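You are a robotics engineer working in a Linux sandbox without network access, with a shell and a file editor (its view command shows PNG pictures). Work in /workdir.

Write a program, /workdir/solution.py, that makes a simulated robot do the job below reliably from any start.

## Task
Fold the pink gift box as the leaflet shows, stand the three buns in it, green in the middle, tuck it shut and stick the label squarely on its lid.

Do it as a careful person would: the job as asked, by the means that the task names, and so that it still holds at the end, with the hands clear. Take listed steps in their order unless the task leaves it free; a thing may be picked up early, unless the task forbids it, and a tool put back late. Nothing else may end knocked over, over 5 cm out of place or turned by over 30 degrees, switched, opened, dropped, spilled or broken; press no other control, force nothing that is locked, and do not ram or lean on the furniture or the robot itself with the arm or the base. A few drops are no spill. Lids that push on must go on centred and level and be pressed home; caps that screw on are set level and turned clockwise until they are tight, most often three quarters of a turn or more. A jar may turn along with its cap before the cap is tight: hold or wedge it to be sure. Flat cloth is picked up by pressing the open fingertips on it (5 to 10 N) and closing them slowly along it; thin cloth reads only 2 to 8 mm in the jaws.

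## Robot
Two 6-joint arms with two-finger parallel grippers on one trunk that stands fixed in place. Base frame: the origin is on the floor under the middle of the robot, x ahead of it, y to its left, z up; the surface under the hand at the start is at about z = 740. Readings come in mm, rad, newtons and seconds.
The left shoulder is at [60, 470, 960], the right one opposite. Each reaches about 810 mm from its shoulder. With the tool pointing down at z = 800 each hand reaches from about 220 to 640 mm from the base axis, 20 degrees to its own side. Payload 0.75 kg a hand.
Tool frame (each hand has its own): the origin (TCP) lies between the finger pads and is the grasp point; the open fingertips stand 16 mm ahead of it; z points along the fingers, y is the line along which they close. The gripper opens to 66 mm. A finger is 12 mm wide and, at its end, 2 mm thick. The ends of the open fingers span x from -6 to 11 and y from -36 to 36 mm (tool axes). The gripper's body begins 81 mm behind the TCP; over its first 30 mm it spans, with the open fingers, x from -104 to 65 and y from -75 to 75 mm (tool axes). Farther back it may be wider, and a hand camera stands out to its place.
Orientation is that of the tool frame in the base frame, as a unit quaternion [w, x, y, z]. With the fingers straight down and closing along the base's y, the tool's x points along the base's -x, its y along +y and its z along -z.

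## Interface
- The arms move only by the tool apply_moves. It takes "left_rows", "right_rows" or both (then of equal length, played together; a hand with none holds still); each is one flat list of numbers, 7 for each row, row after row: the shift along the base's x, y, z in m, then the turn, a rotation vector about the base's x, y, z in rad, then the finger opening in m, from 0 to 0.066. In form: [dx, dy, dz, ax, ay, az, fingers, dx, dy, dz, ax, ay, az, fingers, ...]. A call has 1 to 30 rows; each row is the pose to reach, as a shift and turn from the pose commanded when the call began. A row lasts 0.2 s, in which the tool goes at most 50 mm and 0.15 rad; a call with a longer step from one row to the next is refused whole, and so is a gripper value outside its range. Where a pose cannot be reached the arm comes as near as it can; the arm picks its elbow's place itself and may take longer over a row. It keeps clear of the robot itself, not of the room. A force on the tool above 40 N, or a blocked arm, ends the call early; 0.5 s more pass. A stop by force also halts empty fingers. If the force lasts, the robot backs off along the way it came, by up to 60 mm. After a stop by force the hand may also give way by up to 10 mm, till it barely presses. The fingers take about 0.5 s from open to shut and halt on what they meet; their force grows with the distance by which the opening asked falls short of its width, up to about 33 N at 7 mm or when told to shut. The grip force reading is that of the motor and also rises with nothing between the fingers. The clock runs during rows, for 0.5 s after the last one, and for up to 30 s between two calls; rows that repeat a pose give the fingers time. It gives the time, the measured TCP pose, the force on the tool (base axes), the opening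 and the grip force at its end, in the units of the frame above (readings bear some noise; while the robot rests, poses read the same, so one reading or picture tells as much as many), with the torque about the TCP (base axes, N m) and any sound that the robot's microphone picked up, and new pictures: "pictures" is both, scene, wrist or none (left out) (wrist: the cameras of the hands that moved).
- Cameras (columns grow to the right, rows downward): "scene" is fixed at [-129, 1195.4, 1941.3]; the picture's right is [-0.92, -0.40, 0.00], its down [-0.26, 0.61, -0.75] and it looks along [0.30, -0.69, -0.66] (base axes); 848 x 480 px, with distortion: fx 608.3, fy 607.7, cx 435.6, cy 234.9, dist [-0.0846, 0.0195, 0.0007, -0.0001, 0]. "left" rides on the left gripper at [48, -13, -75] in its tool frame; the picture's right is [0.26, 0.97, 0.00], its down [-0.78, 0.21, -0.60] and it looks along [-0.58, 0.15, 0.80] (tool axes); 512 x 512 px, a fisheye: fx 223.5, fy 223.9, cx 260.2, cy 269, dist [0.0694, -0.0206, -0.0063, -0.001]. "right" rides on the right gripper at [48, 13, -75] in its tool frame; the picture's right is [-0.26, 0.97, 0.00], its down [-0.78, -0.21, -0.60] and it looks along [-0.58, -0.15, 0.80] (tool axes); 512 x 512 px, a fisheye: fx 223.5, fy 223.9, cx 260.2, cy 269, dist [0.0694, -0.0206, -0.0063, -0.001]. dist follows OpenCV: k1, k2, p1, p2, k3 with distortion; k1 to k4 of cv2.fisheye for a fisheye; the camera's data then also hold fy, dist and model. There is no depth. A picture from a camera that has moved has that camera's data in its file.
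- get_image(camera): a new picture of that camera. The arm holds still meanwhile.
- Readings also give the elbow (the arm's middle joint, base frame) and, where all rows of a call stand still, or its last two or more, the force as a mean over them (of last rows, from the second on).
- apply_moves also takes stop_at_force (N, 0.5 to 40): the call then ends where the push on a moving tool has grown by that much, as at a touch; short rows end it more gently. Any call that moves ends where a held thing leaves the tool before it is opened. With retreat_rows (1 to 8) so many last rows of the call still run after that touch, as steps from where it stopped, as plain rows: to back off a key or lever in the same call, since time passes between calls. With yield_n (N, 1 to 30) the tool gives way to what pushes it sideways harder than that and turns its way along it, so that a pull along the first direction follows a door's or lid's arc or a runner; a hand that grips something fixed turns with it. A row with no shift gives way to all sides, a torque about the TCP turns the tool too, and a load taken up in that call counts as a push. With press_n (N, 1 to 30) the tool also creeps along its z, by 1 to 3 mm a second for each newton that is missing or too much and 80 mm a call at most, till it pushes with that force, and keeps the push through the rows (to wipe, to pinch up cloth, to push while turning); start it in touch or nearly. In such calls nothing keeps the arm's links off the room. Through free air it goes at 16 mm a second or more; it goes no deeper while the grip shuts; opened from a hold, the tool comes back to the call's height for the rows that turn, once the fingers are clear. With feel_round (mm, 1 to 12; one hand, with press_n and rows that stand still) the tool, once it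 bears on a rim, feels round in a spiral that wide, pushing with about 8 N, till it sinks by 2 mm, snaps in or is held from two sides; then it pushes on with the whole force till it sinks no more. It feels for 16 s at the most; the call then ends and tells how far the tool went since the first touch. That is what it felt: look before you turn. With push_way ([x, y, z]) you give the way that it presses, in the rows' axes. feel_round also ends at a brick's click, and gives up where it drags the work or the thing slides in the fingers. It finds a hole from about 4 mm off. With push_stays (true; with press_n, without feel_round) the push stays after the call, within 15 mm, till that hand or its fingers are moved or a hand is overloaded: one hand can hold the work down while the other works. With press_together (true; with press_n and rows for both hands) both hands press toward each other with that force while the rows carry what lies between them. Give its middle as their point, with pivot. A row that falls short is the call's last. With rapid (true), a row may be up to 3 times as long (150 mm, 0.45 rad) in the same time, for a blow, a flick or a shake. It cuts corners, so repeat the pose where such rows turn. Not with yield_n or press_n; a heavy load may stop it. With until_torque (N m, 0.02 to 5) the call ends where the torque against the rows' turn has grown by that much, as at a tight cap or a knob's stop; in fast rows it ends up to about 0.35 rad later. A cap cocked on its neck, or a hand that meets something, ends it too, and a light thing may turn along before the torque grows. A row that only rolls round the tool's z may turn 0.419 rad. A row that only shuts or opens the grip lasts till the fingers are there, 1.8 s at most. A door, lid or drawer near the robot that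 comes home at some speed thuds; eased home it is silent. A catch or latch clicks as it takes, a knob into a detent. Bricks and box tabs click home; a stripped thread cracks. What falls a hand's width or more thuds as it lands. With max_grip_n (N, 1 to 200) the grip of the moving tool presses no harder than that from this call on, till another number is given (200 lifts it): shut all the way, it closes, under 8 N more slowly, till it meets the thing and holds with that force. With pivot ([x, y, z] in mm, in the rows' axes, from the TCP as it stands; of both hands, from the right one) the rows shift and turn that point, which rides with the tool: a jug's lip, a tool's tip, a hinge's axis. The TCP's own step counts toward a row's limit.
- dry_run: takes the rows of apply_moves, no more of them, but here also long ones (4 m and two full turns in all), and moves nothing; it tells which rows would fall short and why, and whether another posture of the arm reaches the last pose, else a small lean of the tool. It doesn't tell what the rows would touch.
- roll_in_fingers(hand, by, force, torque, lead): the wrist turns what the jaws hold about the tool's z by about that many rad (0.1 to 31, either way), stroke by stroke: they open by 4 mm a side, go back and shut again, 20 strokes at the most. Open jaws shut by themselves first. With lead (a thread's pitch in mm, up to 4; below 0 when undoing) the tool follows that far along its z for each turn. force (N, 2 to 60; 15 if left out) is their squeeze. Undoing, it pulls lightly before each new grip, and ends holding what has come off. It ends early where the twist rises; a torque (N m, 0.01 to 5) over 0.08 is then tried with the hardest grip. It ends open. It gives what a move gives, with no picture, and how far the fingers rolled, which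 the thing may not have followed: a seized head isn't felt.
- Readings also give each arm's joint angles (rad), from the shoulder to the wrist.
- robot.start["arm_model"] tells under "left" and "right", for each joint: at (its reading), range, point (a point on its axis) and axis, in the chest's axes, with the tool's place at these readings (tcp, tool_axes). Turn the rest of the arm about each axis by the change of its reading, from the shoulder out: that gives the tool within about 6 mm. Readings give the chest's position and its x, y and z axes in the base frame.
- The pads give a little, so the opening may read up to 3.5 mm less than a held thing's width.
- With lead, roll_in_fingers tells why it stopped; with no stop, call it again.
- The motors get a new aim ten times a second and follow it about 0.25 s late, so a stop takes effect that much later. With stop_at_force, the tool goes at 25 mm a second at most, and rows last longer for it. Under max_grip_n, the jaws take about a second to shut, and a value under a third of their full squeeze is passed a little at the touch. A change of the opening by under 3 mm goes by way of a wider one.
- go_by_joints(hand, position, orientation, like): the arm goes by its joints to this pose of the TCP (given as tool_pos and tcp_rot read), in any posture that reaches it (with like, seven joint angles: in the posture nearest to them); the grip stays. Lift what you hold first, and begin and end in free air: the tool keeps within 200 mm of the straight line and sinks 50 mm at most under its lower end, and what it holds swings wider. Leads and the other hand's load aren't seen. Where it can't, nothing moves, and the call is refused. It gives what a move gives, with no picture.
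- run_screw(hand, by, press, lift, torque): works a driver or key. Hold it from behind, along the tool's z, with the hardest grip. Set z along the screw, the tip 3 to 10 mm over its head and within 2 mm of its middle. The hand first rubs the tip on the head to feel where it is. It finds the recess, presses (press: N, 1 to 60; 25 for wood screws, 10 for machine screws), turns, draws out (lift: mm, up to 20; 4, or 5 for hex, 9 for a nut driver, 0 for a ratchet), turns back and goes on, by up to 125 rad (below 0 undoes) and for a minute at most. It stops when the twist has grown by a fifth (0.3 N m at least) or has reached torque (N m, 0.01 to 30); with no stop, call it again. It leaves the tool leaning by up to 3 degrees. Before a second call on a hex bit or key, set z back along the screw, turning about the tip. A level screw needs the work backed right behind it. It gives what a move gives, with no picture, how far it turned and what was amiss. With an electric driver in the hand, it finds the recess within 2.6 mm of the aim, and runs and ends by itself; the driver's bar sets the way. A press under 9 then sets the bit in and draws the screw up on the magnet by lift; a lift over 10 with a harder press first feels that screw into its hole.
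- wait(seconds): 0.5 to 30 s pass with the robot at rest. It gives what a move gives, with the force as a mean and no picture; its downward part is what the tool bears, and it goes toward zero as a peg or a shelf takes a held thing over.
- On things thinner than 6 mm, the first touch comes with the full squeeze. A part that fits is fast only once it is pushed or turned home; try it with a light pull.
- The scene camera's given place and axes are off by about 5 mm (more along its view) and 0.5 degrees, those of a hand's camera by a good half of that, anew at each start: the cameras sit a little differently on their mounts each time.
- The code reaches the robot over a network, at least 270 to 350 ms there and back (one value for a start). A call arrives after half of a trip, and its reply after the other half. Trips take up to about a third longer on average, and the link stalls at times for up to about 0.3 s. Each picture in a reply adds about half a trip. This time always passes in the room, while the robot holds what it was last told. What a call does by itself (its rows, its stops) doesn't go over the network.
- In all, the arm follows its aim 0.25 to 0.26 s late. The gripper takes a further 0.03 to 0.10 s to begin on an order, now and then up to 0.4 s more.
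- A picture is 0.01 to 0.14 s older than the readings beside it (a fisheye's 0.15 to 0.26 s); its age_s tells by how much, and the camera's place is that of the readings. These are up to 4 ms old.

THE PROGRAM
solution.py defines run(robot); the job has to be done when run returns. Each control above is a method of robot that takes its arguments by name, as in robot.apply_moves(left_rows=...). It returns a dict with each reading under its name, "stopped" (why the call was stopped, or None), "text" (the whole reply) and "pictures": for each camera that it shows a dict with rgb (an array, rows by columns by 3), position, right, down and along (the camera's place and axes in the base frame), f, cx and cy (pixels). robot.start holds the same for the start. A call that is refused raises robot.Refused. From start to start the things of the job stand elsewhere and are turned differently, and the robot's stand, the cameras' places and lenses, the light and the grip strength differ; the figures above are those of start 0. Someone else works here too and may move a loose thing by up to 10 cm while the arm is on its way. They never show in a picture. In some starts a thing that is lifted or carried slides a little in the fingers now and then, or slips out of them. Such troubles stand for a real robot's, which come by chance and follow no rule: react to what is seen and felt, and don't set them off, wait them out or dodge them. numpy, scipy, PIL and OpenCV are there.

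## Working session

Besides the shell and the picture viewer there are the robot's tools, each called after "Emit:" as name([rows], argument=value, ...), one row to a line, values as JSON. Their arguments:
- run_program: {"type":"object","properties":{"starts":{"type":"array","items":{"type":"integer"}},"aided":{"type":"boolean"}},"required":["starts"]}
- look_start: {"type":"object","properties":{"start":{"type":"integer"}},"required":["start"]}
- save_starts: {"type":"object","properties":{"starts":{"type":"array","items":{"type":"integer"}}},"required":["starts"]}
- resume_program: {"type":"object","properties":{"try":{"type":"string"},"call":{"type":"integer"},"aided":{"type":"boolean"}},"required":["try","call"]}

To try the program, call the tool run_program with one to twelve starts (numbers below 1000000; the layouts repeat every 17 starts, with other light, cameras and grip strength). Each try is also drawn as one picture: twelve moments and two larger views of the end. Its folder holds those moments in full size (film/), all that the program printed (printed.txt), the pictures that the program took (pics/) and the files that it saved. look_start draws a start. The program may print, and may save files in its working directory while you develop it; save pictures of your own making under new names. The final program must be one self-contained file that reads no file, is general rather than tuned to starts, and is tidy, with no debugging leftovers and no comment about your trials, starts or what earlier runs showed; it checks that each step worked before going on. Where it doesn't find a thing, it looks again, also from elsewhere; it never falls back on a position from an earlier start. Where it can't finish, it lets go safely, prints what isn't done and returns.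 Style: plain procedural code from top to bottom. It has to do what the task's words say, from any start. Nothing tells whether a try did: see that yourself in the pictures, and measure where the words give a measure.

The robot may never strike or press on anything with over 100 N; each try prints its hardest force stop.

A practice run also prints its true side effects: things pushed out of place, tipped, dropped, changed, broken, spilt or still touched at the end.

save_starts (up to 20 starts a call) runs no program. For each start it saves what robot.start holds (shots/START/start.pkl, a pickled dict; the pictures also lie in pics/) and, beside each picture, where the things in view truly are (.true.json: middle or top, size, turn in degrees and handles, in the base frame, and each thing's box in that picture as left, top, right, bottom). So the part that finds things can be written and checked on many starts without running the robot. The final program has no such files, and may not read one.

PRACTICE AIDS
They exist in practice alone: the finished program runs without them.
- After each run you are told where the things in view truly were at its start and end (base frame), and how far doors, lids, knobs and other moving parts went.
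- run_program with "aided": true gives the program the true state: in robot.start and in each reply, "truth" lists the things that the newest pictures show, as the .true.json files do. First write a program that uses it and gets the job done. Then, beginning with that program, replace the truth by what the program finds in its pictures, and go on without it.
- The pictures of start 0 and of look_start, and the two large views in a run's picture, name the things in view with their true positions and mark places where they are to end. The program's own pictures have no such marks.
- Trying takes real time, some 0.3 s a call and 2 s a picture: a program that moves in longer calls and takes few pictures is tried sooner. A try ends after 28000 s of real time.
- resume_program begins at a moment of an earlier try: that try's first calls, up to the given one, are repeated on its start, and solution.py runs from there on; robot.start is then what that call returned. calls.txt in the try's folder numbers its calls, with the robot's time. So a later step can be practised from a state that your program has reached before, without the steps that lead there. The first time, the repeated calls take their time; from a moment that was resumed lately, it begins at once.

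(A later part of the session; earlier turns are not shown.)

```bash
cd /workdir && cat src/10_arm.py
```

```text
import cv2
import numpy as np
from scipy.ndimage import map_coordinates
from scipy.spatial.transform import Rotation

HANDS = ("left", "right")
SIDE = {"left": 1, "right": -1}
OTHER = {"left": "right", "right": "left"}
TABLE = 740.0
UP = np.array([0.0, 0.0, 1.0])
DOWN = np.diag([-1.0, 1.0, -1.0])

# The arm: link lengths (mm), joint limits (rad), friction dead bands (rad), give (rad per N mm).
UPPER, KNEE = np.hypot(300, 59.55), np.arctan2(59.55, 300)
FORE, HAND = 300.0, 199.7
TIP = np.array([3.0, 0.0, 16.0])
Q_LOW = np.array([-3.0, -1.78, 0.32, -3.0, -1.8, -3.0])
Q_HIGH = np.array([3.0, 1.2, 3.05, 3.0, 2.16, 3.0])
DEAD_BAND = np.array([4.6, 11.7, 7.1, 1.5, 1.1, 4.5]) / 1000
GIVE = 1 / np.array([43e3, 200e3, 170e3, 78e3, 37e3, 10.4e3])

# What the program knows: the robot, its last reply, both arms, the box.
W = {}


class Trouble(Exception):
    """A step did not work out."""


# ---------------------------------------------------------------- geometry

def rot_x(a):
    c, s = np.cos(a), np.sin(a)
    return np.array([[1, 0, 0], [0, c, -s], [0, s, c]])


def rot_y(a):
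    c, s = np.cos(a), np.sin(a)
    return np.array([[c, 0, s], [0, 1, 0], [-s, 0, c]])


def rot_z(a):
    c, s = np.cos(a), np.sin(a)
    return np.array([[c, -s, 0], [s, c, 0], [0, 0, 1]])


def rx(deg):
    return rot_x(np.radians(deg))


def ry(deg):
    return rot_y(np.radians(deg))


def rz(deg):
    return rot_z(np.radians(deg))


def turn(vector):
    return cv2.Rodrigues(np.asarray(vector, float))[0]


def turn_of(R):
    return Rotation.from_matrix(R).as_rotvec()


def vec(*values):
    return np.array(values, float)


def norm(v):
    return np.linalg.norm(v, axis=-1)


def unit(v):
    return v / (norm(v)[..., None] + 1e-12)


def aim(heading, lean, roll=0):
    """Fingers leaning from straight down toward a heading; at roll 0 the camera trails them."""
    return rz(heading) @ ry(-lean) @ DOWN @ rz(roll)


# ---------------------------------------------------------------- kinematics

def chain(hand, q):
    """TCP, tool axes, joint points and joint axes of the nominal arm."""
    s = -SIDE[hand]
    shoulder = vec(60, -470 * s, 960)
    A = rot_z(s * q[0])
    B = A @ rot_y(q[1])
    C = B @ rot_y(q[2])
    D = C @ rot_z(s * q[3])
    E = D @ rot_y(q[4])
    R = E @ rot_z(s * q[5])
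    elbow = shoulder + B @ vec(59.55, 0, 300)
    wrist = elbow + C[:, 2] * FORE
    points = np.array([shoulder, shoulder, elbow, wrist, wrist, wrist])
    axes = np.array([s * A[:, 2], B[:, 1], C[:, 1], s * C[:, 2], D[:, 1], s * E[:, 2]])
    return wrist + R[:, 2] * HAND, R, points, axes


def jacobian(hand, q, ahead=(0, 0, 0)):
    p, R, points, axes = chain(hand, q)
    return np.vstack([np.cross(axes, p + R @ ahead - points).T, axes.T])


def nominal_joints(hand, p, R, near):
    """Joints of the nominal arm for a TCP pose, in the wrist posture nearest to `near`, or None."""
    s = -SIDE[hand]
    w = p - R[:, 2] * HAND - vec(60, -470 * s, 960)
    c = (w @ w - UPPER ** 2 - FORE ** 2) / (2 * UPPER * FORE)
    if abs(c) > 1:
        return None
    bend = np.arccos(c)
    pitch = np.arctan2(np.hypot(w[0], w[1]), w[2]) - np.arctan2(FORE * np.sin(bend), UPPER + FORE * c)
    yaw = np.arctan2(w[1], w[0])
    M = (rot_z(yaw) @ rot_y(pitch + bend)).T @ R
    both = [vec(s * yaw, pitch - KNEE, bend + KNEE, s * np.arctan2(f * M[1, 2], f * M[0, 2]),
                f * np.arccos(np.clip(M[2, 2], -1, 1)), s * np.arctan2(f * M[2, 1], -f * M[2, 0]))
            for f in (1, -1)]
    return min(both, key=lambda q: np.abs(q - near)[3:].sum())


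def sag(hand, q):
    """How far each joint rests beyond its command under the arm's weight."""
    _, R, points, axes = chain(hand, q)
    lever = np.cross(-UP, axes)
    return (lever @ R[:, 0] * vec(0, -0.6, 1.2, -1.4, -1.0, -4.2)
            + lever @ R[:, 2] * vec(0, 2.2, 3.1, 10.3, 5.9, 0)
            + lever @ (points[3] - points[2]) * vec(0, 12.7, 7.4, 0, 0, 0) / 300
            + lever @ (points[2] - points[0]) * vec(0, 14.6, 0, 0, 0, 0) / 300) / 1000


def tip_pose(hand, q, cal=None):
    """True fingertip pose at joint readings q.

    cal: joint offsets (0:6, mrad), shift and turn of the arm's foot (6:12), of its camera (12:18).
    """
    cal = W[hand]["cal"] if cal is None else cal
    p, R = chain(hand, q + cal[:6] / 1000)[:2]
    B, foot = turn(cal[9:12] / 1000), vec(60, 470 * SIDE[hand], 830)
    return foot + cal[6:9] + B @ (p + R @ TIP - foot), B @ R


def joints_for(hand, p, R, near=None):
    """Joint readings that put the true fingertips at a pose, or None if it is out of reach."""
    cal = W[hand]["cal"]
    B, foot = turn(cal[9:12] / 1000), vec(60, 470 * SIDE[hand], 830)
    near = vec(0, 0, 0, 0, 9, 0) if near is None else near
    q = nominal_joints(hand, foot + B.T @ (p - R @ TIP - foot - cal[6:9]), B.T @ R, near)
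    if q is None:
        return None
    if near[4] == 9 and q[4] < 0:
        q[3:] = q[3] - np.copysign(np.pi, q[3]), -q[4], q[5] - np.copysign(np.pi, q[5])
    q = q - cal[:6] / 1000
    return q if (q > Q_LOW).all() and (q < Q_HIGH).all() else None


def read_tcp(reply, hand):
    w, x, y, z = reply[hand + "_tcp_rot"]
    return vec(*reply[hand + "_tool_pos"]), Rotation.from_quat([x, y, z, w]).as_matrix()


def read_joints(reply, hand):
    """The joint readings, sharpened by the finer reading of the tool's pose."""
    q = np.delete(vec(*reply[hand + "_joint angles"]), 2)
    p, R = chain(hand, q)[:2]
    p_read, R_read = read_tcp(reply, hand)
    weight = vec(6, 6, 6, 800, 800, 800)
    J = jacobian(hand, q) * weight[:, None]
    miss = np.r_[p_read - p, turn_of(R_read @ R.T)] * weight
    return q + np.linalg.solve(J.T @ J + np.eye(6) * 1400 ** 2, J.T @ miss)


# ---------------------------------------------------------------- motion

def begin(robot):
    W.clear()
    W.update(robot=robot, heard=[])
    for hand in HANDS:
        q = read_joints(robot.start, hand)
        W[hand] = dict(cal=np.zeros(18), goal=q, gap=66.0, push=np.zeros(3), trim=np.zeros(6),
                       way=np.zeros(6), command=(chain(hand, q - sag(hand, q))[0], DOWN), drift=0)
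    take_reply(robot.start)


def take_reply(reply):
    W["reply"] = reply
    for hand in HANDS:
        W[hand]["q"] = read_joints(reply, hand)


def tip(hand):
    """Where the fingertips are."""
    return tip_pose(hand, W[hand]["q"])


def goal(hand):
    """Where the fingertips were last sent."""
    return tip_pose(hand, W[hand]["goal"])


def command_for(hand, q, way, push):
    """The TCP command under which the joints come to q and the fingertips push as told."""
    load = GIVE * (jacobian(hand, q, TIP)[:3].T @ push)
    ordered = q + DEAD_BAND * way - sag(hand, q) + load + W[hand]["trim"]
    return chain(hand, np.clip(ordered, Q_LOW - 0.03, Q_HIGH + 0.015))[:2]


def play(tracks, hold=0, **options):
    """Send rows of (joints, gap, push) per hand. A hand without a track rests in its dead band."""
    count = max(len(track) for track in tracks.values()) + hold
    for first in range(0, count, 30):
        rows, begun = {}, {hand: W[hand]["goal"] for hand in HANDS}
        for hand in HANDS:
            arm = W[hand]
            if hand not in tracks:
                if not arm["way"].any() or options.get("pictures") == "wrist":
                    continue
                arm["way"] = np.zeros(6)
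            track = tracks.get(hand) or [(arm["goal"], arm["gap"], arm["push"])]
            p0, R0 = arm["command"]
            rows[hand + "_rows"] = []
            for k in range(first, min(first + 30, count)):
                q, arm["gap"], arm["push"] = track[min(k, len(track) - 1)]
                arm["way"] = np.clip(arm["way"] + (q - arm["goal"]) / 0.0006, -1, 1)
                arm["goal"] = q
                p, R = arm["command"] = command_for(hand, q, arm["way"], arm["push"])
                row = np.r_[(p - p0) / 1000, turn_of(R @ R0.T), np.clip(arm["gap"], 0, 66) / 1000]
                rows[hand + "_rows"] += row.tolist()
        last = first + 30 >= count
        reply = W["robot"].apply_moves(**rows, **{k: v for k, v in options.items() if last or k != "pictures"})
        take_reply(reply)
        short = [key for key in reply if "out of reach" in key]
        if reply["stopped"] or short:
            for hand in HANDS:
                if hand + "_rows" in rows:
                    W[hand].update(command=read_tcp(reply, hand), goal=W[hand]["q"], drift=0,
                                   way=np.zeros(6), trim=np.zeros(6), push=np.zeros(3))
            raise Trouble("the arm stopped: %s" % (reply["stopped"] or reply[short[0]]))
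    return reply


def pose(p=None, R=None, gap=None, push=(0, 0, 0)):
    """A waypoint for the fingertips; what is left out stays as it is."""
    return dict(p=p, R=R, gap=gap, push=vec(*push))


def plan(paths, speed):
    """Rows along straight lines through each hand's waypoints; hands reach their n-th together."""
    tracks = {hand: [] for hand in paths}
    state = {hand: (*goal(hand), W[hand]["gap"], W[hand]["push"], W[hand]["goal"]) for hand in paths}
    for k in range(max(len(path) for path in paths.values())):
        ends, steps = {}, 1
        for hand, path in paths.items():
            point, (p0, R0, gap0, push0, _) = path[min(k, len(path) - 1)], state[hand]
            p, R, gap = (old if point[key] is None else point[key]
                         for key, old in (("p", p0), ("R", R0), ("gap", gap0)))
            ends[hand] = (p, R, gap, point["push"])
            steps = max(steps, norm(p - p0) / (0.2 * speed), norm(turn_of(R @ R0.T)) / 0.1,
                        abs(gap - gap0) / (0.4 * speed), norm(point["push"] - push0) / 4)
        steps = int(np.ceil(steps - 1e-6))
        for hand, (p, R, gap, push) in ends.items():
            p0, R0, gap0, push0, q = state[hand]
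            swing = turn_of(R @ R0.T)
            for t in np.arange(1, steps + 1) / steps:
                after = joints_for(hand, p0 + (p - p0) * t, turn(swing * t) @ R0, q)
                if after is None or np.abs(after - q).max() > 0.7:
                    raise Trouble("the %s hand cannot reach %s" % (hand, np.round(p0 + (p - p0) * t)))
                q = after
                tracks[hand].append((q, gap0 + (gap - gap0) * t, push0 + (push - push0) * t))
            state[hand] = (p, R, gap, push, q)
    return tracks


def move(hand, *path, speed=100, **options):
    return play(plan({hand: path}, speed), **options)


def move_both(paths, speed=100, **options):
    return play(plan(paths, speed), **options)


def travel(targets, **options):
    """Go through free air by the joints; the fingertips keep above the straight line's height."""
    ends = {hand: joints_for(hand, point["p"], point["R"]) for hand, point in targets.items()}
    if any(q is None for q in ends.values()):
        raise Trouble("a hand cannot reach %s" % [np.round(point["p"]) for point in targets.values()])
    steps = 2
    while True:
        tracks, worst = {}, 0
        for hand, end in ends.items():
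            arm, point = W[hand], targets[hand]
            p0, R0 = start = goal(hand)
            gap = arm["gap"] if point["gap"] is None else point["gap"]
            tracks[hand], q0 = [], arm["goal"]
            for t in np.arange(1, steps + 1) / steps:
                q = arm["goal"] + (end - arm["goal"]) * t
                p, R = tip_pose(hand, q)
                line = start[0] + (point["p"] - start[0]) * t
                for _ in range(3):
                    J = jacobian(hand, q, TIP)[:3, :3]
                    q[:3] += np.linalg.solve(J.T @ J + np.eye(3) * 30 ** 2, J.T @ (line - p))
                    q = np.clip(q, Q_LOW, Q_HIGH)
                    p, R = tip_pose(hand, q)
                worst = max(worst, norm(p - p0) / 32, norm(turn_of(R @ R0.T)) / 0.115, np.abs(q - q0).max() / 0.2)
                p0, R0, q0 = p, R, q
                tracks[hand].append((q, gap, np.zeros(3)))
        if worst <= 1 or steps > 150:
            break
        steps = int(steps * min(worst, 4)) + 1
    for hand in ends:
        W[hand]["trim"] = np.zeros(6)
    reply = play(tracks, **options)
    for hand in ends:
        learn_command(hand)
    return reply


def learn_command(hand):
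    """In free air, what the hand misses its goal by tells where the robot's own command stands."""
    arm = W[hand]
    arm["drift"] += 1
    gain = max(1 / arm["drift"], 0.15)
    (p, R), (p_goal, R_goal) = chain(hand, arm["q"])[:2], chain(hand, arm["goal"])[:2]
    arm["command"] = (arm["command"][0] + gain * (p - p_goal),
                      turn(gain * turn_of(R @ R_goal.T)) @ arm["command"][1])


def settle(*hands, within=0.7, tries=3):
    """Trim the command until the hands, which must be free to move, stand at their goals."""
    for _ in range(tries):
        off = [hand for hand in hands if norm(tip(hand)[0] - goal(hand)[0]) > within]
        if not off:
            return
        for hand in off:
            arm = W[hand]
            miss = arm["goal"] - arm["q"]
            back = miss * arm["way"] <= 0
            arm["trim"] = arm["trim"] + miss * (np.abs(arm["way"]) > 0.5)
            arm["way"] = np.where(back, np.clip(miss / 0.001, -1, 1), arm["way"])
        play({hand: [] for hand in off}, hold=1)
```

```bash
cd /workdir && cat src/20_see.py src/30_box.py src/80_dev.py dev/e5.py b.sh dev/u.py dev/fake.py
```

```text
# ---------------------------------------------------------------- cameras

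def hand_camera(hand, q, cal=None):
    """True place and axes (right, down, along) of a hand's camera."""
    cal = W[hand]["cal"] if cal is None else cal
    p, R = tip_pose(hand, q, cal)
    place, axes = W[hand]["mount"]
    return p + R @ (place + cal[12:15]), R @ turn(cal[15:18] / 1000) @ axes


def given_camera(picture):
    axes = np.array([picture["right"], picture["down"], picture["along"]], float).T
    return vec(*picture["position"]), turn(turn_of(axes))


def note_cameras():
    start = W["robot"].start
    for hand in HANDS:
        p, R = tip(hand)
        place, axes = given_camera(start["pictures"][hand])
        W[hand]["mount"] = R.T @ (place - p), R.T @ axes
    W["scene"] = given_camera(start["pictures"]["scene"])


def view_of(camera, reply):
    """A picture with its camera's pose and the channels that the searches use."""
    view = dict(reply["pictures"][camera], camera=camera)
    view["joints"] = {hand: read_joints(reply, hand) for hand in HANDS}
    view["gaps"] = {hand: reply[hand + "_finger_gap"] for hand in HANDS}
    view["at"], view["axes"] = W["scene"] if camera == "scene" else hand_camera(camera, view["joints"][camera])
    rgb = view["smooth"] = cv2.GaussianBlur(np.asarray(view["rgb"], np.float32), (0, 0), 0.6)
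    view["pink"] = (rgb[..., 0] - rgb[..., 1]) / (rgb[..., 0] + rgb[..., 1] + 20)
    return view


def look(camera):
    reply = W["robot"].get_image(camera=camera)
    if "left_tool_pos" in reply:
        take_reply(reply)
    return view_of(camera, dict(W["reply"], pictures=reply["pictures"]))


def to_pixels(view, c):
    """Pixels of points given in the camera's axes."""
    d = view["dist"]
    if view["model"] == "fisheye":
        r = np.hypot(c[..., 0], c[..., 1]) + 1e-9
        t = np.arctan2(r, c[..., 2])
        t2 = np.minimum(t * t, 2.0)
        k = t * (1 + t2 * (d[0] + t2 * (d[1] + t2 * (d[2] + t2 * d[3])))) / r
        x, y = k * c[..., 0], k * c[..., 1]
    else:
        depth = np.maximum(c[..., 2], 1)
        a, b = c[..., 0] / depth, c[..., 1] / depth
        r2 = np.minimum(a * a + b * b, 1.5)
        k = 1 + r2 * (d[0] + r2 * (d[1] + r2 * d[4]))
        x = a * k + 2 * d[2] * a * b + d[3] * (r2 + 2 * a * a)
        y = b * k + d[2] * (r2 + 2 * b * b) + 2 * d[3] * a * b
    return np.stack([view["f"] * x + view["cx"], view["fy"] * y + view["cy"]], -1)


def project(view, points):
    return to_pixels(view, (points - view["at"]) @ view["axes"])


def rays(view, pixels):
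    """Directions in the base frame of the rays through pixels."""
    pixels = np.asarray(pixels, float).reshape(-1, 2)
    x, y = (pixels[:, 0] - view["cx"]) / view["f"], (pixels[:, 1] - view["cy"]) / view["fy"]
    d = vec(*view["dist"])
    if view["model"] == "fisheye":
        r, t = np.hypot(x, y) + 1e-9, np.linspace(0, 1.4, 500)
        t = np.interp(r, t * np.polyval(np.r_[d[::-1], 1], t * t), t)
        c = np.c_[np.sin(t) * x / r, np.sin(t) * y / r, np.cos(t)]
    else:
        c = unit(np.c_[cv2.undistortPoints(np.c_[x, y][:, None], np.eye(3), d)[:, 0], np.ones(len(x))])
    return c @ view["axes"].T


def on_level(view, pixels, z):
    way = rays(view, pixels)
    return view["at"] + way * ((z - view["at"][2]) / np.minimum(way[:, 2], -1e-3))[:, None]


def sample(image, pixels):
    """Values of an image at a two-dimensional array of pixels; zero outside it."""
    pixels = pixels.astype(np.float32)
    return cv2.remap(image, pixels[..., 0], pixels[..., 1], cv2.INTER_LINEAR)


def level_grid(x0, x1, y0, y1, z, step):
    x, y = np.meshgrid(np.arange(x0, x1, step), np.arange(y0, y1, step), indexing="ij")
    return np.stack([x, y, np.full(x.shape, float(z))], -1)


def solve(residuals, x, scale=None, rounds=3, plain=0):
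    """Gauss-Newton steps; all but the last `plain` residuals count less beyond `scale`."""
    for _ in range(rounds):
        r = residuals(x)
        J = np.array([(residuals(x + d) - r) / 0.01 for d in np.eye(len(x)) * 0.01]).T
        weight = np.ones(len(r)) if scale is None else 1 / (1 + (r / scale) ** 2)
        weight[len(r) - plain:] = 1
        information = J.T @ (J * weight[:, None]) + np.eye(len(x)) * 1e-9
        x = x - np.linalg.solve(information, J.T @ (r * weight))
    return x, residuals(x), information


# ---------------------------------------------------------------- the flat blank as a calibration target

# Box axes: x toward the lid, y to the left, origin on the table under the middle of the floor.
CARD = 2.9
HALF_OUTLINE = np.array([
    (-110, 10.5), (-110, 101), (-108, 101), (-106, 123), (-92, 147.7), (-58.5, 147.7), (-55, 144),
    (-53.3, 147), (-53.3, 162.2), (-49, 162.2), (-49, 168.5), (-46, 224.2), (-10, 224.2), (-9, 227), (0, 227),
    (9, 227), (10, 224.2), (46, 224.2), (49, 168.5), (49, 162.2), (53.3, 162.2), (53.3, 147), (55, 144),
    (58.5, 147.7), (92, 147.7), (106, 123), (107, 111), (114, 104), (119.5, 112), (131, 125.5),
    (154.5, 141.3), (185, 141.3), (202.3, 93.2), (209, 93.2), (209, 87.8), (239, 87.8), (246, 86.5),
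    (253, 82), (258, 75), (260, 66), (260, 0)], float)


def outline_samples():
    points, normals = [], []
    for a, b in zip(HALF_OUTLINE[:-1], HALF_OUTLINE[1:]):
        length, way = norm(b - a), unit(b - a)
        for t in np.arange(3, length - 2.9, 4) if length >= 10 else ():
            for s in (1, -1):
                points.append((a[0] + way[0] * t, s * (a[1] + way[1] * t), CARD))
                normals.append((-way[1], s * way[0], 0))
    return np.array(points), np.array(normals)


def box_frame(place):
    """Origin and axes for a place (x, y, heading in degrees)."""
    return vec(place[0], place[1], TABLE), rz(place[2])


def search_blank(view):
    """The place at which the blank's shape best covers the pink in a view."""
    step = 5
    pink = sample(view["pink"], project(view, level_grid(-100, 850, -550, 550, TABLE, step)))
    evidence = ((pink > 0.09).astype(np.float32) - (pink < -0.05))
    outline = np.r_[HALF_OUTLINE, HALF_OUTLINE[::-1] * (1, -1)]
    best = (-np.inf, None)
    for heading in range(-72, 73, 3):
        shape = np.zeros((121, 121), np.float32)
        corners = (outline @ rz(heading)[:2, :2].T)[:, ::-1] / step + 60
        cv2.fillPoly(shape, [np.round(corners * 16).astype(np.int32)], 1.0, shift=4)
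        shape = 2 * shape - cv2.dilate(shape, np.ones((9, 9)))
        _, score, _, (column, row) = cv2.minMaxLoc(cv2.matchTemplate(evidence, shape, cv2.TM_CCORR))
        if score > best[0]:
            best = (score, vec(-100 + (row + 60) * step, -550 + (column + 60) * step, heading))
    return best[1]


def peak(profiles, allowed):
    """Per row: the place (in samples, refined) and the height of the highest allowed value."""
    rows = np.arange(len(profiles))
    k = np.clip((profiles * allowed).argmax(1), 1, profiles.shape[1] - 2)
    before, top, after = profiles[rows, k - 1], profiles[rows, k], profiles[rows, k + 1]
    fine = np.clip(0.5 * (before - after) / np.minimum(before - 2 * top + after, -1e-6), -1, 1)
    return k + fine, top * allowed[rows, k]


def camera_over_blank(view, place):
    """The camera's pose in the blank's axes, from the blank's outline; None if that does not fit."""
    points, normals = outline_samples()
    origin, B = box_frame(place)
    at, axes = B.T @ (view["at"] - origin), B.T @ view["axes"]
    red = view["smooth"][..., 0] - 0.5 * view["smooth"][..., 1]
    for reach in (24, 16, 10, 6, 4, 3):
        pixels = to_pixels(view, (points - at) @ axes)
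        along = to_pixels(view, (points + np.cross(normals, UP) - at) @ axes) - pixels
        across = unit(np.c_[along[:, 1], -along[:, 0]])
        across *= np.sign(((to_pixels(view, (points + normals - at) @ axes) - pixels) * across).sum(1))[:, None]
        lines = pixels[:, None] + across[:, None] * np.arange(-reach - 3, reach + 3.1, 0.5)[:, None]
        pink, level = sample(view["pink"], lines), sample(red, lines)
        k, height = peak(level[:, 4:-8] - level[:, 8:-4], (pink[:, :-12] > 0.06) & (pink[:, 12:] < -0.04))
        good = height > 8
        if good.sum() < 90:
            return None
        found = (pixels + across * (k / 2 - reach)[:, None])[good]
        x, misses, information = solve(
            lambda x: ((to_pixels(view, (points[good] - at - x[:3]) @ (turn(x[3:] / 200) @ axes)) - found)
                       * across[good]).sum(1), np.zeros(6), max(0.5, reach / 6))
        at, axes = at + x[:3], turn(x[3:] / 200) @ axes
    if np.median(np.abs(misses)) > 0.45:
        return None
    return at, axes, np.linalg.inv(information)


def fit_arms(sights, place):
    """Find both arms' errors and the blank's place from the cameras' poses over the blank."""
    spread = vec(20, 15, 15, 60, 40, 40, 5, 5, 5, 10, 10, 10, 3, 3, 3, 5, 5, 5)
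    weights = [np.linalg.inv(np.linalg.cholesky(fit[2] + np.eye(6) * 0.3 ** 2)) for _, fit in sights]

    def residuals(x):
        origin, B = box_frame(x[36:])
        out = []
        for (view, (at, axes, _)), weight in zip(sights, weights):
            hand = view["camera"]
            p, R = hand_camera(hand, view["joints"][hand], x[:18] if hand == "left" else x[18:36])
            M = B.T @ R @ axes.T
            out.append(weight @ np.r_[B.T @ (p - origin) - at, 100 * (M - M.T)[[2, 0, 1], [1, 2, 0]]])
        return np.concatenate(out + [x[:36] / np.tile(spread, 2)])

    x, misses, _ = solve(residuals, np.r_[W["left"]["cal"], W["right"]["cal"], place], rounds=2)
    x, misses, _ = solve(residuals, x, scale=3, rounds=2, plain=36)
    W["left"]["cal"], W["right"]["cal"] = x[:18], x[18:36]
    return x[36:], norm(misses[:-36].reshape(-1, 6))


def park(*hands, gap=66):
    travel({hand: pose(vec(300, 370 * SIDE[hand], 960), DOWN, gap) for hand in hands})


def calibrate():
    """Look at the blank from several postures; this tells the arms' errors and the blank's place."""
    place = search_blank(view_of("scene", W["robot"].start))
    postures = [((370, 170, 950), 70, 10, 0), ((430, 170, 900), 130, 30, -20), ((270, 160, 900), 20, 35, 10),
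                ((330, 130, 860), 60, 35, 80), ((420, 150, 880), 95, 25, 160), ((330, 150, 870), 60, 20, -90),
                ((400, 130, 860), 60, 0, -20)]
    sights = []
    for (x, y, z), heading, lean, roll in postures:
        reply = travel({hand: pose(vec(x, SIDE[hand] * y, z), aim(-SIDE[hand] * heading, lean, SIDE[hand] * roll), 66)
                        for hand in HANDS}, hold=2, pictures="wrist")
        for hand in HANDS:
            view = view_of(hand, reply)
            fit = camera_over_blank(view, place) or camera_over_blank(view, search_blank(view))
            if fit:
                sights.append((view, fit))
        place, misses = fit_arms(sights, place)
    print("calibration", len(sights), place, np.round(misses, 1), W["left"]["cal"].round(1), W["right"]["cal"].round(1))  # DEV
    W["place"] = place


# ---------------------------------------------------------------- poses in the box's axes

def at(point, R=None, gap=None, push=(0, 0, 0), finger=0):
    """A waypoint in the box's axes. With finger = +1 or -1 the point is that finger's inner edge."""
    origin, B = box_frame(W["place"])
    p = origin + B @ vec(*point)
    if finger:
        p = p - finger * gap / 2 * (B @ R)[:, 1]
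    return pose(p, None if R is None else B @ R, gap, B @ vec(*push))


def in_box(p):
    origin, B = box_frame(W["place"])
    return (p - origin) @ B


def cos(deg):
    return np.cos(np.radians(deg))


def sin(deg):
    return np.sin(np.radians(deg))


# ---------------------------------------------------------------- DEV
import pickle, os, time, sys, traceback
np.set_printoptions(precision=1, suppress=True, linewidth=200)
LOG = []
_print = print
def print(*a, **k):
    with open('log.txt', 'a') as f: _print('[%d]' % DEV['n'], *a, **k, file=f)
def say(*a): _print(*a); print(*a)
DEV = dict(n=0, truth={}, t0=time.time())
class Spy:
    def __init__(s, robot): s.r = robot; s.start = robot.start; s.Refused = robot.Refused
    def __getattr__(s, name):
        def call(**k):
            r = getattr(s.r, name)(**k)
            DEV['n'] += 1
            for t in r.get('truth', []): DEV['truth'][t['name'].replace('pink gift box ', '')] = dict(t, n=DEV['n'])
            extra = {a: b for a, b in r.items() if not a.startswith(('left_', 'right_', 'chest', 'left joints', 'right joints', 'stops so')) and a not in ('text', 'time_s', 'truth', 'pictures') and b}
            if extra: print(name, extra)
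            with open('log.pkl', 'ab') as f: pickle.dump(dict(r, n=DEV['n'], call=name, arms={h: dict(W[h]) for h in HANDS}, place=W.get('place'), box=dict(W.get('box', {}))), f)
            return r
        return call
def mark(name):
    pickle.dump(({k: v for k, v in W.items() if k != 'robot'}, DEV['n']), open('mark_%s.pkl' % name, 'wb'))
    print('MARK', name, 'call', DEV['n'], 't', W['reply']['time_s'], 'real', int(time.time() - DEV['t0']))
def restore(robot, path):
    d, DEV['n'] = pickle.load(open(path, 'rb')); W.update(d); W['robot'] = robot; take_reply(robot.start)
def short(n): return ''.join(w[0] for w in n.split()).upper()
def truth(tag=''):
    T = {k: v for k, v in DEV['truth'].items() if v['n'] == DEV['n']}
    b = T.get('pink gift box')
    print(tag, b and (b['centre'], b['yaw'] + 90, b['tilt']), ' '.join('%s=%.0f' % (short(k), v['now']) for k, v in sorted(T.items()) if 'now' in v and abs(v['now']) > 0.7))
def where(hand, tag=''):
    o, B = box_frame(W['place'])
    print(tag, hand, 'tip', B.T @ (tip(hand)[0] - o), 'miss', B.T @ (tip(hand)[0] - goal(hand)[0]), 'F', B.T @ vec(*W['reply'][hand + '_ft_force']), 'gap', W['reply'][hand + '_finger_gap'])
def run(robot):
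    try: dev(Spy(robot))
    except Exception: say(traceback.format_exc()[-900:])
    print('real', int(time.time() - DEV['t0']))
def dev(robot):
    begin(robot); note_cameras(); calibrate(); mark('cal')
    H=aim(-60,20,60); R=aim(90,48,90); f=1 if R[2,1]<0 else -1
    travel({'left':at((0,50,50),H,66),'right':at((-75,-156,40),R,66,finger=f)})
    move('left',at((0,50,3)),at((0,50,3),push=(0,0,-12)),speed=50)
    P=lambda x,y,z,push=(0,0,0):at((x,y,z),R,66,push,f)
    move('right',P(-75,-156,0),P(-75,-156,0,(0,0,-2)),speed=40,pictures='both'); where('right'); truth(); mark('ear')
    for y in (-150,-146,-142,-138):
        move('right',P(-75,y,0,(0,0,-1)),speed=20); where('right',y); truth()
    for z in (2,4,7,12):
        move('right',P(-75,-138,z),speed=20); where('right',z); truth()
    arc=lambda a,r=36:P(-75,-100-r*cos(a),1.5+r*sin(a))
    a0=15
    for a in (45,90,120,150,170):
        move('right',*[arc(b) for b in np.linspace(a0,a,8)],speed=40,pictures='wrist'); where('right',a); truth('pushed')
        a0=max(5,a-110)
        move('right',*[arc(b) for b in np.linspace(a,a0,8)],speed=40); truth('released')
    move('right',P(-75,-170,40)); truth('away'); take_reply(robot.wait(seconds=15)); truth('15 s')
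    move('right',P(25,-235,30),P(25,-235,0),P(25,-235,0,(0,0,-2)),speed=60,pictures='both')
    for y in (-226,-222,-218,-214):
        move('right',P(25,y,0,(0,0,-1)),speed=20); where('right',y); truth()
    for y,z in ((-214,3),(-214,8),(-210,20),(-200,40),(-180,65),(-150,80),(-120,85)):
        move('right',P(25,y,z),speed=30); where('right',z); truth()
    look('scene'); truth()
    move('right',P(25,-200,60),P(25,-250,60),pictures='both'); truth()
#!/bin/bash
# dev build: b.sh experiment.py
cd /workdir; cat src/[1-7]*.py src/80_dev.py > dev/sol.py; cat dev/sol.py dev/$1 > solution.py; python3 -m py_compile solution.py
import pickle, glob, sys
from PIL import Image, ImageDraw
from sol import *
import sol, builtins
print=builtins.print; sol.print=print
def rdir(r): return r if '/' in str(r) else sorted(glob.glob('/workdir/runs/%s*'%r))[-1]
def logs(r=''):
    L={}
    with open(rdir(r)+'/log.pkl','rb') as f:
        while True:
            try: x=pickle.load(f); L[x['n']]=dict(L.get(x['n']-1,{}),**x) if x['call']=='get_image' else x
            except EOFError: return L
def usemark(r,name): W.update(pickle.load(open(rdir(r)+'/mark_%s.pkl'%name,'rb'))[0])
def sheet(ims,cols=3,path='/workdir/pics/a.png',size=None,names=None):
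    ims=[i if isinstance(i,Image.Image) else Image.fromarray(np.ascontiguousarray(i)) for i in ims]
    if size: ims=[i.resize((size,int(size*i.height/i.width)),Image.BICUBIC) for i in ims]
    w=max(i.width for i in ims); h=max(i.height for i in ims); cols=min(cols,len(ims))
    S=Image.new('RGB',(w*cols,h*((len(ims)+cols-1)//cols)))
    for k,i in enumerate(ims):
        S.paste(i,(w*(k%cols),h*(k//cols)))
        if names: ImageDraw.Draw(S).text((w*(k%cols)+3,h*(k//cols)+2),str(names[k]),fill=(255,255,0))
    S.save(path)
"""Kinematic stand-in for checking rows and reach offline."""
import sys, importlib.util, pickle, numpy as np, os
spec=importlib.util.spec_from_file_location('s','/workdir/solution.py'); s=importlib.util.module_from_spec(spec); spec.loader.exec_module(s)
class Fake:
    class Refused(Exception): pass
    def __init__(f,start=9):
        f.start=pickle.load(open(f'/workdir/shots/{start}/start.pkl','rb')); f.r=dict(f.start); f.t=0; f.rows=[]
    def get_image(f,camera): return f.r
    def apply_moves(f,**k):
        r=dict(f.r)
        for h in s.HANDS:
            if h+'_rows' not in k: continue
            A=np.array(k[h+'_rows']).reshape(-1,7); B=np.r_[np.zeros((1,7)),A]
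            for a,b in zip(B[:-1],B[1:]):
                assert s.norm(b[:3]-a[:3])<=0.05 and s.norm(s.turn_of(s.turn(b[3:6])@s.turn(a[3:6]).T))<=0.15,(h,a,b)
            q=s.W[h]['goal']; p,R=s.chain(h,q)[:2]; x,y,z,w=s.Rotation.from_matrix(R).as_quat()
            if abs(q[4])<0.25 or q[2]<0.5: print('  near singular',s.DEV['n']+1,h,np.round(q,2).tolist())
            r[h+'_tool_pos']=p; r[h+'_tcp_rot']=[w,x,y,z]; r[h+'_joint angles']=np.insert(q,2,0); r[h+'_finger_gap']=A[-1,6]*1000
        f.t+=len(A)*0.2+0.85; r['time_s']=f.t; f.r=r; return r
if __name__=='__main__':
    os.makedirs('/tmp/fake',exist_ok=True); os.chdir('/tmp/fake'); os.system('rm -f log.*')
    s.camera_over_blank=lambda *a:None; s.fit_arms=lambda a,p:(p,[]); sb=s.search_blank; s.search_blank=lambda v: sb(v) if v['camera']=='scene' else None
    f=Fake(int(sys.argv[1]) if len(sys.argv)>1 else 9)
    def restore(robot,path):
        d,s.DEV['n']=pickle.load(open(path,'rb')); s.W.update(d); s.W['robot']=robot; f.r=dict(d['reply'],pictures=f.start['pictures'])
    s.restore=restore; s.DEV['fake']=True
    s.run(f); print('fake ok',s.DEV['n'],'calls',int(f.t),'s',s.W.get('place'))
```

View /workdir/start0/pics/000_scene.png

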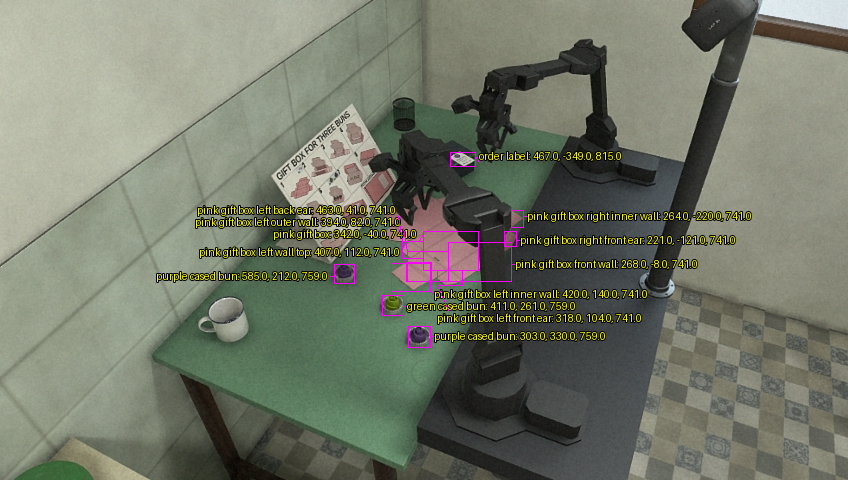

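```bash
cd /workdir && ls pics runs/006_start9 runs/006_start9/pics runs/006_start9/film && cat runs/006_start9/log.txt && cat shots/0/pics/*scene*.true.json | head -c 5000
```

```text
pics:
a.png
blank.png
leaf.png
scenes_a.png
scenes_b.png

runs/006_start9:
calls.txt
film
film.png
log.pkl
log.txt
mark_cal.pkl
mark_ear.pkl
pics
printed.txt
solution.py

runs/006_start9/film:
00_0s.png
01_7s.png
02_7s.png
03_14s.png
04_19s.png
05_26s.png
06_26s.png
07_34s.png
08_43s.png
09_47s.png
10_47s.png
11_52s.png

runs/006_start9/pics:
000_left.json
000_left.png
000_right.json
000_right.png
000_scene.json
000_scene.png
001_left.json
001_left.png
001_right.json
001_right.png
002_left.json
002_left.png
002_right.json
002_right.png
004_left.json
004_left.png
004_right.json
004_right.png
006_left.json
006_left.png
006_right.json
006_right.png
010_left.json
010_left.png
010_right.json
010_right.png
011_left.json
011_left.png
011_right.json
011_right.png
013_left.json
013_left.png
013_right.json
013_right.png
017_left.json
017_left.png
017_right.json
017_right.png
017_scene.json
017_scene.png
[8] calibration 14 [347.6   8.8   0.4] [0.9 1.2 2.  0.9 1.2 1.3 1.2 1.6 1.1 1.6 1.  1.5 1.2 1.3] [  4.3   1.   11.6 -31.5   6.   48.8  -1.2   0.9   1.3  -0.1  -1.6  -1.1  -2.7   1.5   3.6  -0.8  -3.8  -0.9] [-14.    7.9   0.9  73.4  -1.9  -1.9   1.2  -0.9   1.    6.   -2.6  -3.5  -1.    1.9  -3.1   1.2  -1.6  -0.3]
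[8] MARK cal call 8 t 38.3 real 28
[11]  right tip [ -76.4 -134.5   25.2] miss [-1.4 -0.6  0.7] F [-4.4 -4.9 11.7] gap 65.1
[11]  ([353.0, 2.0, 741.0], 0.0, 0) 
[11] MARK ear call 11 t 47.4 real 36
[12] -150 right tip [ -75.6 -134.3   25.2] miss [-0.6 -6.4  0.7] F [ -8.  -18.2  22.7] gap 65.0
[12]  ([353.0, 2.0, 741.0], 0.0, 0) 
[13] -146 right tip [ -75.3 -134.    25.2] miss [ -0.3 -10.    0.7] F [-11.5 -23.7  26.7] gap 65.1
[13]  ([353.0, 2.0, 741.0], 0.0, 0) 
[14] apply_moves {'stopped': 'stopped in row 1 (right hand): the force on the tool passed its limit at 46 N (the readings are from after the stop); the commanded pose is now the measured one', 'stopped in row 1 (right hand)': 'the force on the tool passed its limit at 46 N (the readings are from after the stop); the commanded pose is now the measured one'}
[14] Traceback (most recent call last):
  File "solution.py", line 640, in run
    try: dev(Spy(robot))
         ~~~^^^^^^^^^^^^
  File "solution.py", line 651, in dev
    move('right',P(-75,y,0,(0,0,-1)),speed=20); where('right',y); truth()
    ~~~~^^^^^^^^^^^^^^^^^^^^^^^^^^^^^^^^^^^^^^
  File "solution.py", line 278, in move
    return play(plan({hand: path}, speed), **options)
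  File "solution.py", line 241, in play
    raise Trouble("the arm stopped: %s" % (reply["stopped"] or reply[short[0]]))
<run_path>.Trouble: the arm stopped: stopped in row 1 (right hand): the force on the tool passed its limit at 46 N (the readings are from after the stop); the commanded pose is now the measured one

[14] real 41
{"time_s": 0.0, "things": [{"name": "pink gift box", "centre": [342.0, -40.0, 741.0], "size": [206.0, 103.0, 3.0], "yaw": -113.0, "tilt": 0, "foot_top_z": [740.0, 743.0], "box": [423, 231, 478, 270]}, {"name": "purple cased bun", "centre": [303.0, 330.0, 759.0], "size": [56.0, 53.0, 39.0], "yaw": -105.0, "tilt": 0, "foot_top_z": [740.0, 779.0], "box": [408, 326, 430, 347]}, {"name": "green cased bun", "centre": [411.0, 261.0, 759.0], "size": [56.0, 53.0, 39.0], "yaw": -5.0, "tilt": 0, "foot_top_z": [740.0, 779.0], "box": [382, 295, 403, 315]}, {"name": "purple cased bun", "centre": [585.0, 212.0, 759.0], "size": [56.0, 53.0, 39.0], "yaw": 42.0, "tilt": 0, "foot_top_z": [740.0, 779.0], "box": [334, 264, 354, 283]}, {"name": "order label", "centre": [467.0, -349.0, 815.0], "size": [50.0, 70.0, 0.0], "yaw": -113.0, "tilt": 0, "foot_top_z": [815.0, 816.0], "box": [450, 152, 475, 166]}, {"name": "pink gift box left inner wall", "centre": [420.0, 140.0, 741.0], "handles": [[428.0, 160.0, 741.0]], "moves": "turns", "axis": [0.92, -0.4, 0.0], "pivot": [409.0, 115.0, 741.0], "now": -0.0, "shut_open": [90.0, 0.0], "box": [391, 263, 430, 291]}, {"name": "pink gift box left wall top", "centre": [407.0, 112.0, 741.0], "moves": "turns", "axis": [0.92, -0.4, 0.0], "pivot": [406.0, 108.0, 741.0], "now": -0.0, "shut_open": [90.0, 0.0], "box": [406, 262, 431, 281]}, {"name": "pink gift box left front ear", "centre": [318.0, 104.0, 741.0], "handles": [[328.0, 118.0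, 741.0]], "moves": "turns", "axis": [0.92, -0.4, 0.0], "pivot": [307.0, 84.0, 741.0], "now": -0.0, "shut_open": [90.0, 0.0], "box": [437, 270, 462, 285]}, {"name": "pink gift box left outer wall", "centre": [394.0, 82.0, 741.0], "moves": "turns", "axis": [0.92, -0.4, 0.0], "pivot": [383.0, 55.0, 741.0], "now": -0.0, "shut_open": [90.0, 0.0], "box": [407, 251, 448, 281]}, {"name": "pink gift box right front ear", "centre": [221.0, -121.0, 741.0], "handles": [[217.0, -138.0, 741.0]], "moves": "turns", "axis": [-0.92, 0.4, 0.0], "pivot": [228.0, -99.0, 741.0], "now": -0.0, "shut_open": [90.0, 0.0], "box": [504, 231, 516, 246]}, {"name": "pink gift box left back ear", "centre": [463.0, 41.0, 741.0], "handles": [[466.0, 58.0, 741.0]], "moves": "turns", "axis": [0.92, -0.4, 0.0], "pivot": [456.0, 20.0, 741.0], "now": 0.0, "shut_open": [90.0, 0.0], "box": [402, 241, 423, 258]}, {"name": "pink gift box front wall", "centre": [268.0, -8.0, 741.0], "moves": "turns", "axis": [0.4, 0.92, 0.0], "pivot": [294.0, -19.0, 741.0], "now": 0.0, "shut_open": [90.0, 0.0], "box": [448, 242, 511, 281]}, {"name": "pink gift box right outer wall", "centre": [289.0, -161.0, 741.0], "moves": "turns", "axis": [-0.92, 0.4, 0.0], "pivot": [301.0, -135.0, 741.0], "now": -0.0, "shut_open": [90.0, 0.0]}, {"name": "pink gift box right wall top", "centre": [276.0, -191.0, 741.0], "moves": "turns", "axis": [-0.92, 0.4, 0.0], "pivot": [278.0, -188.0, 741.0], "now": -0.0, "shut_open": [90.0, 0.0]}, {"name": "pink gift box right back ear", "centre": [366.0, -183.0, 741.0], "handles": [[355.0, -198.0, 741.0]], "moves": "turns", "axis": [-0.92, 0.4, 0.0], "pivot": [377.0, -164.0, 741.0], "now": 0.0, "shut_open": [90.0, 0.0]}, {"name": "pink gift box right inner wall", "centre": [264.0, -220.0, 741.0], "handles":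 [[255.0, -239.0, 741.0]], "moves": "turns", "axis": [-0.92, 0.4, 0.0], "pivot": [275.0, -194.0, 741.0], "now": -0.0, "shut_open": [90.0, 0.0], "box": [511, 210, 523, 227]}]}
```

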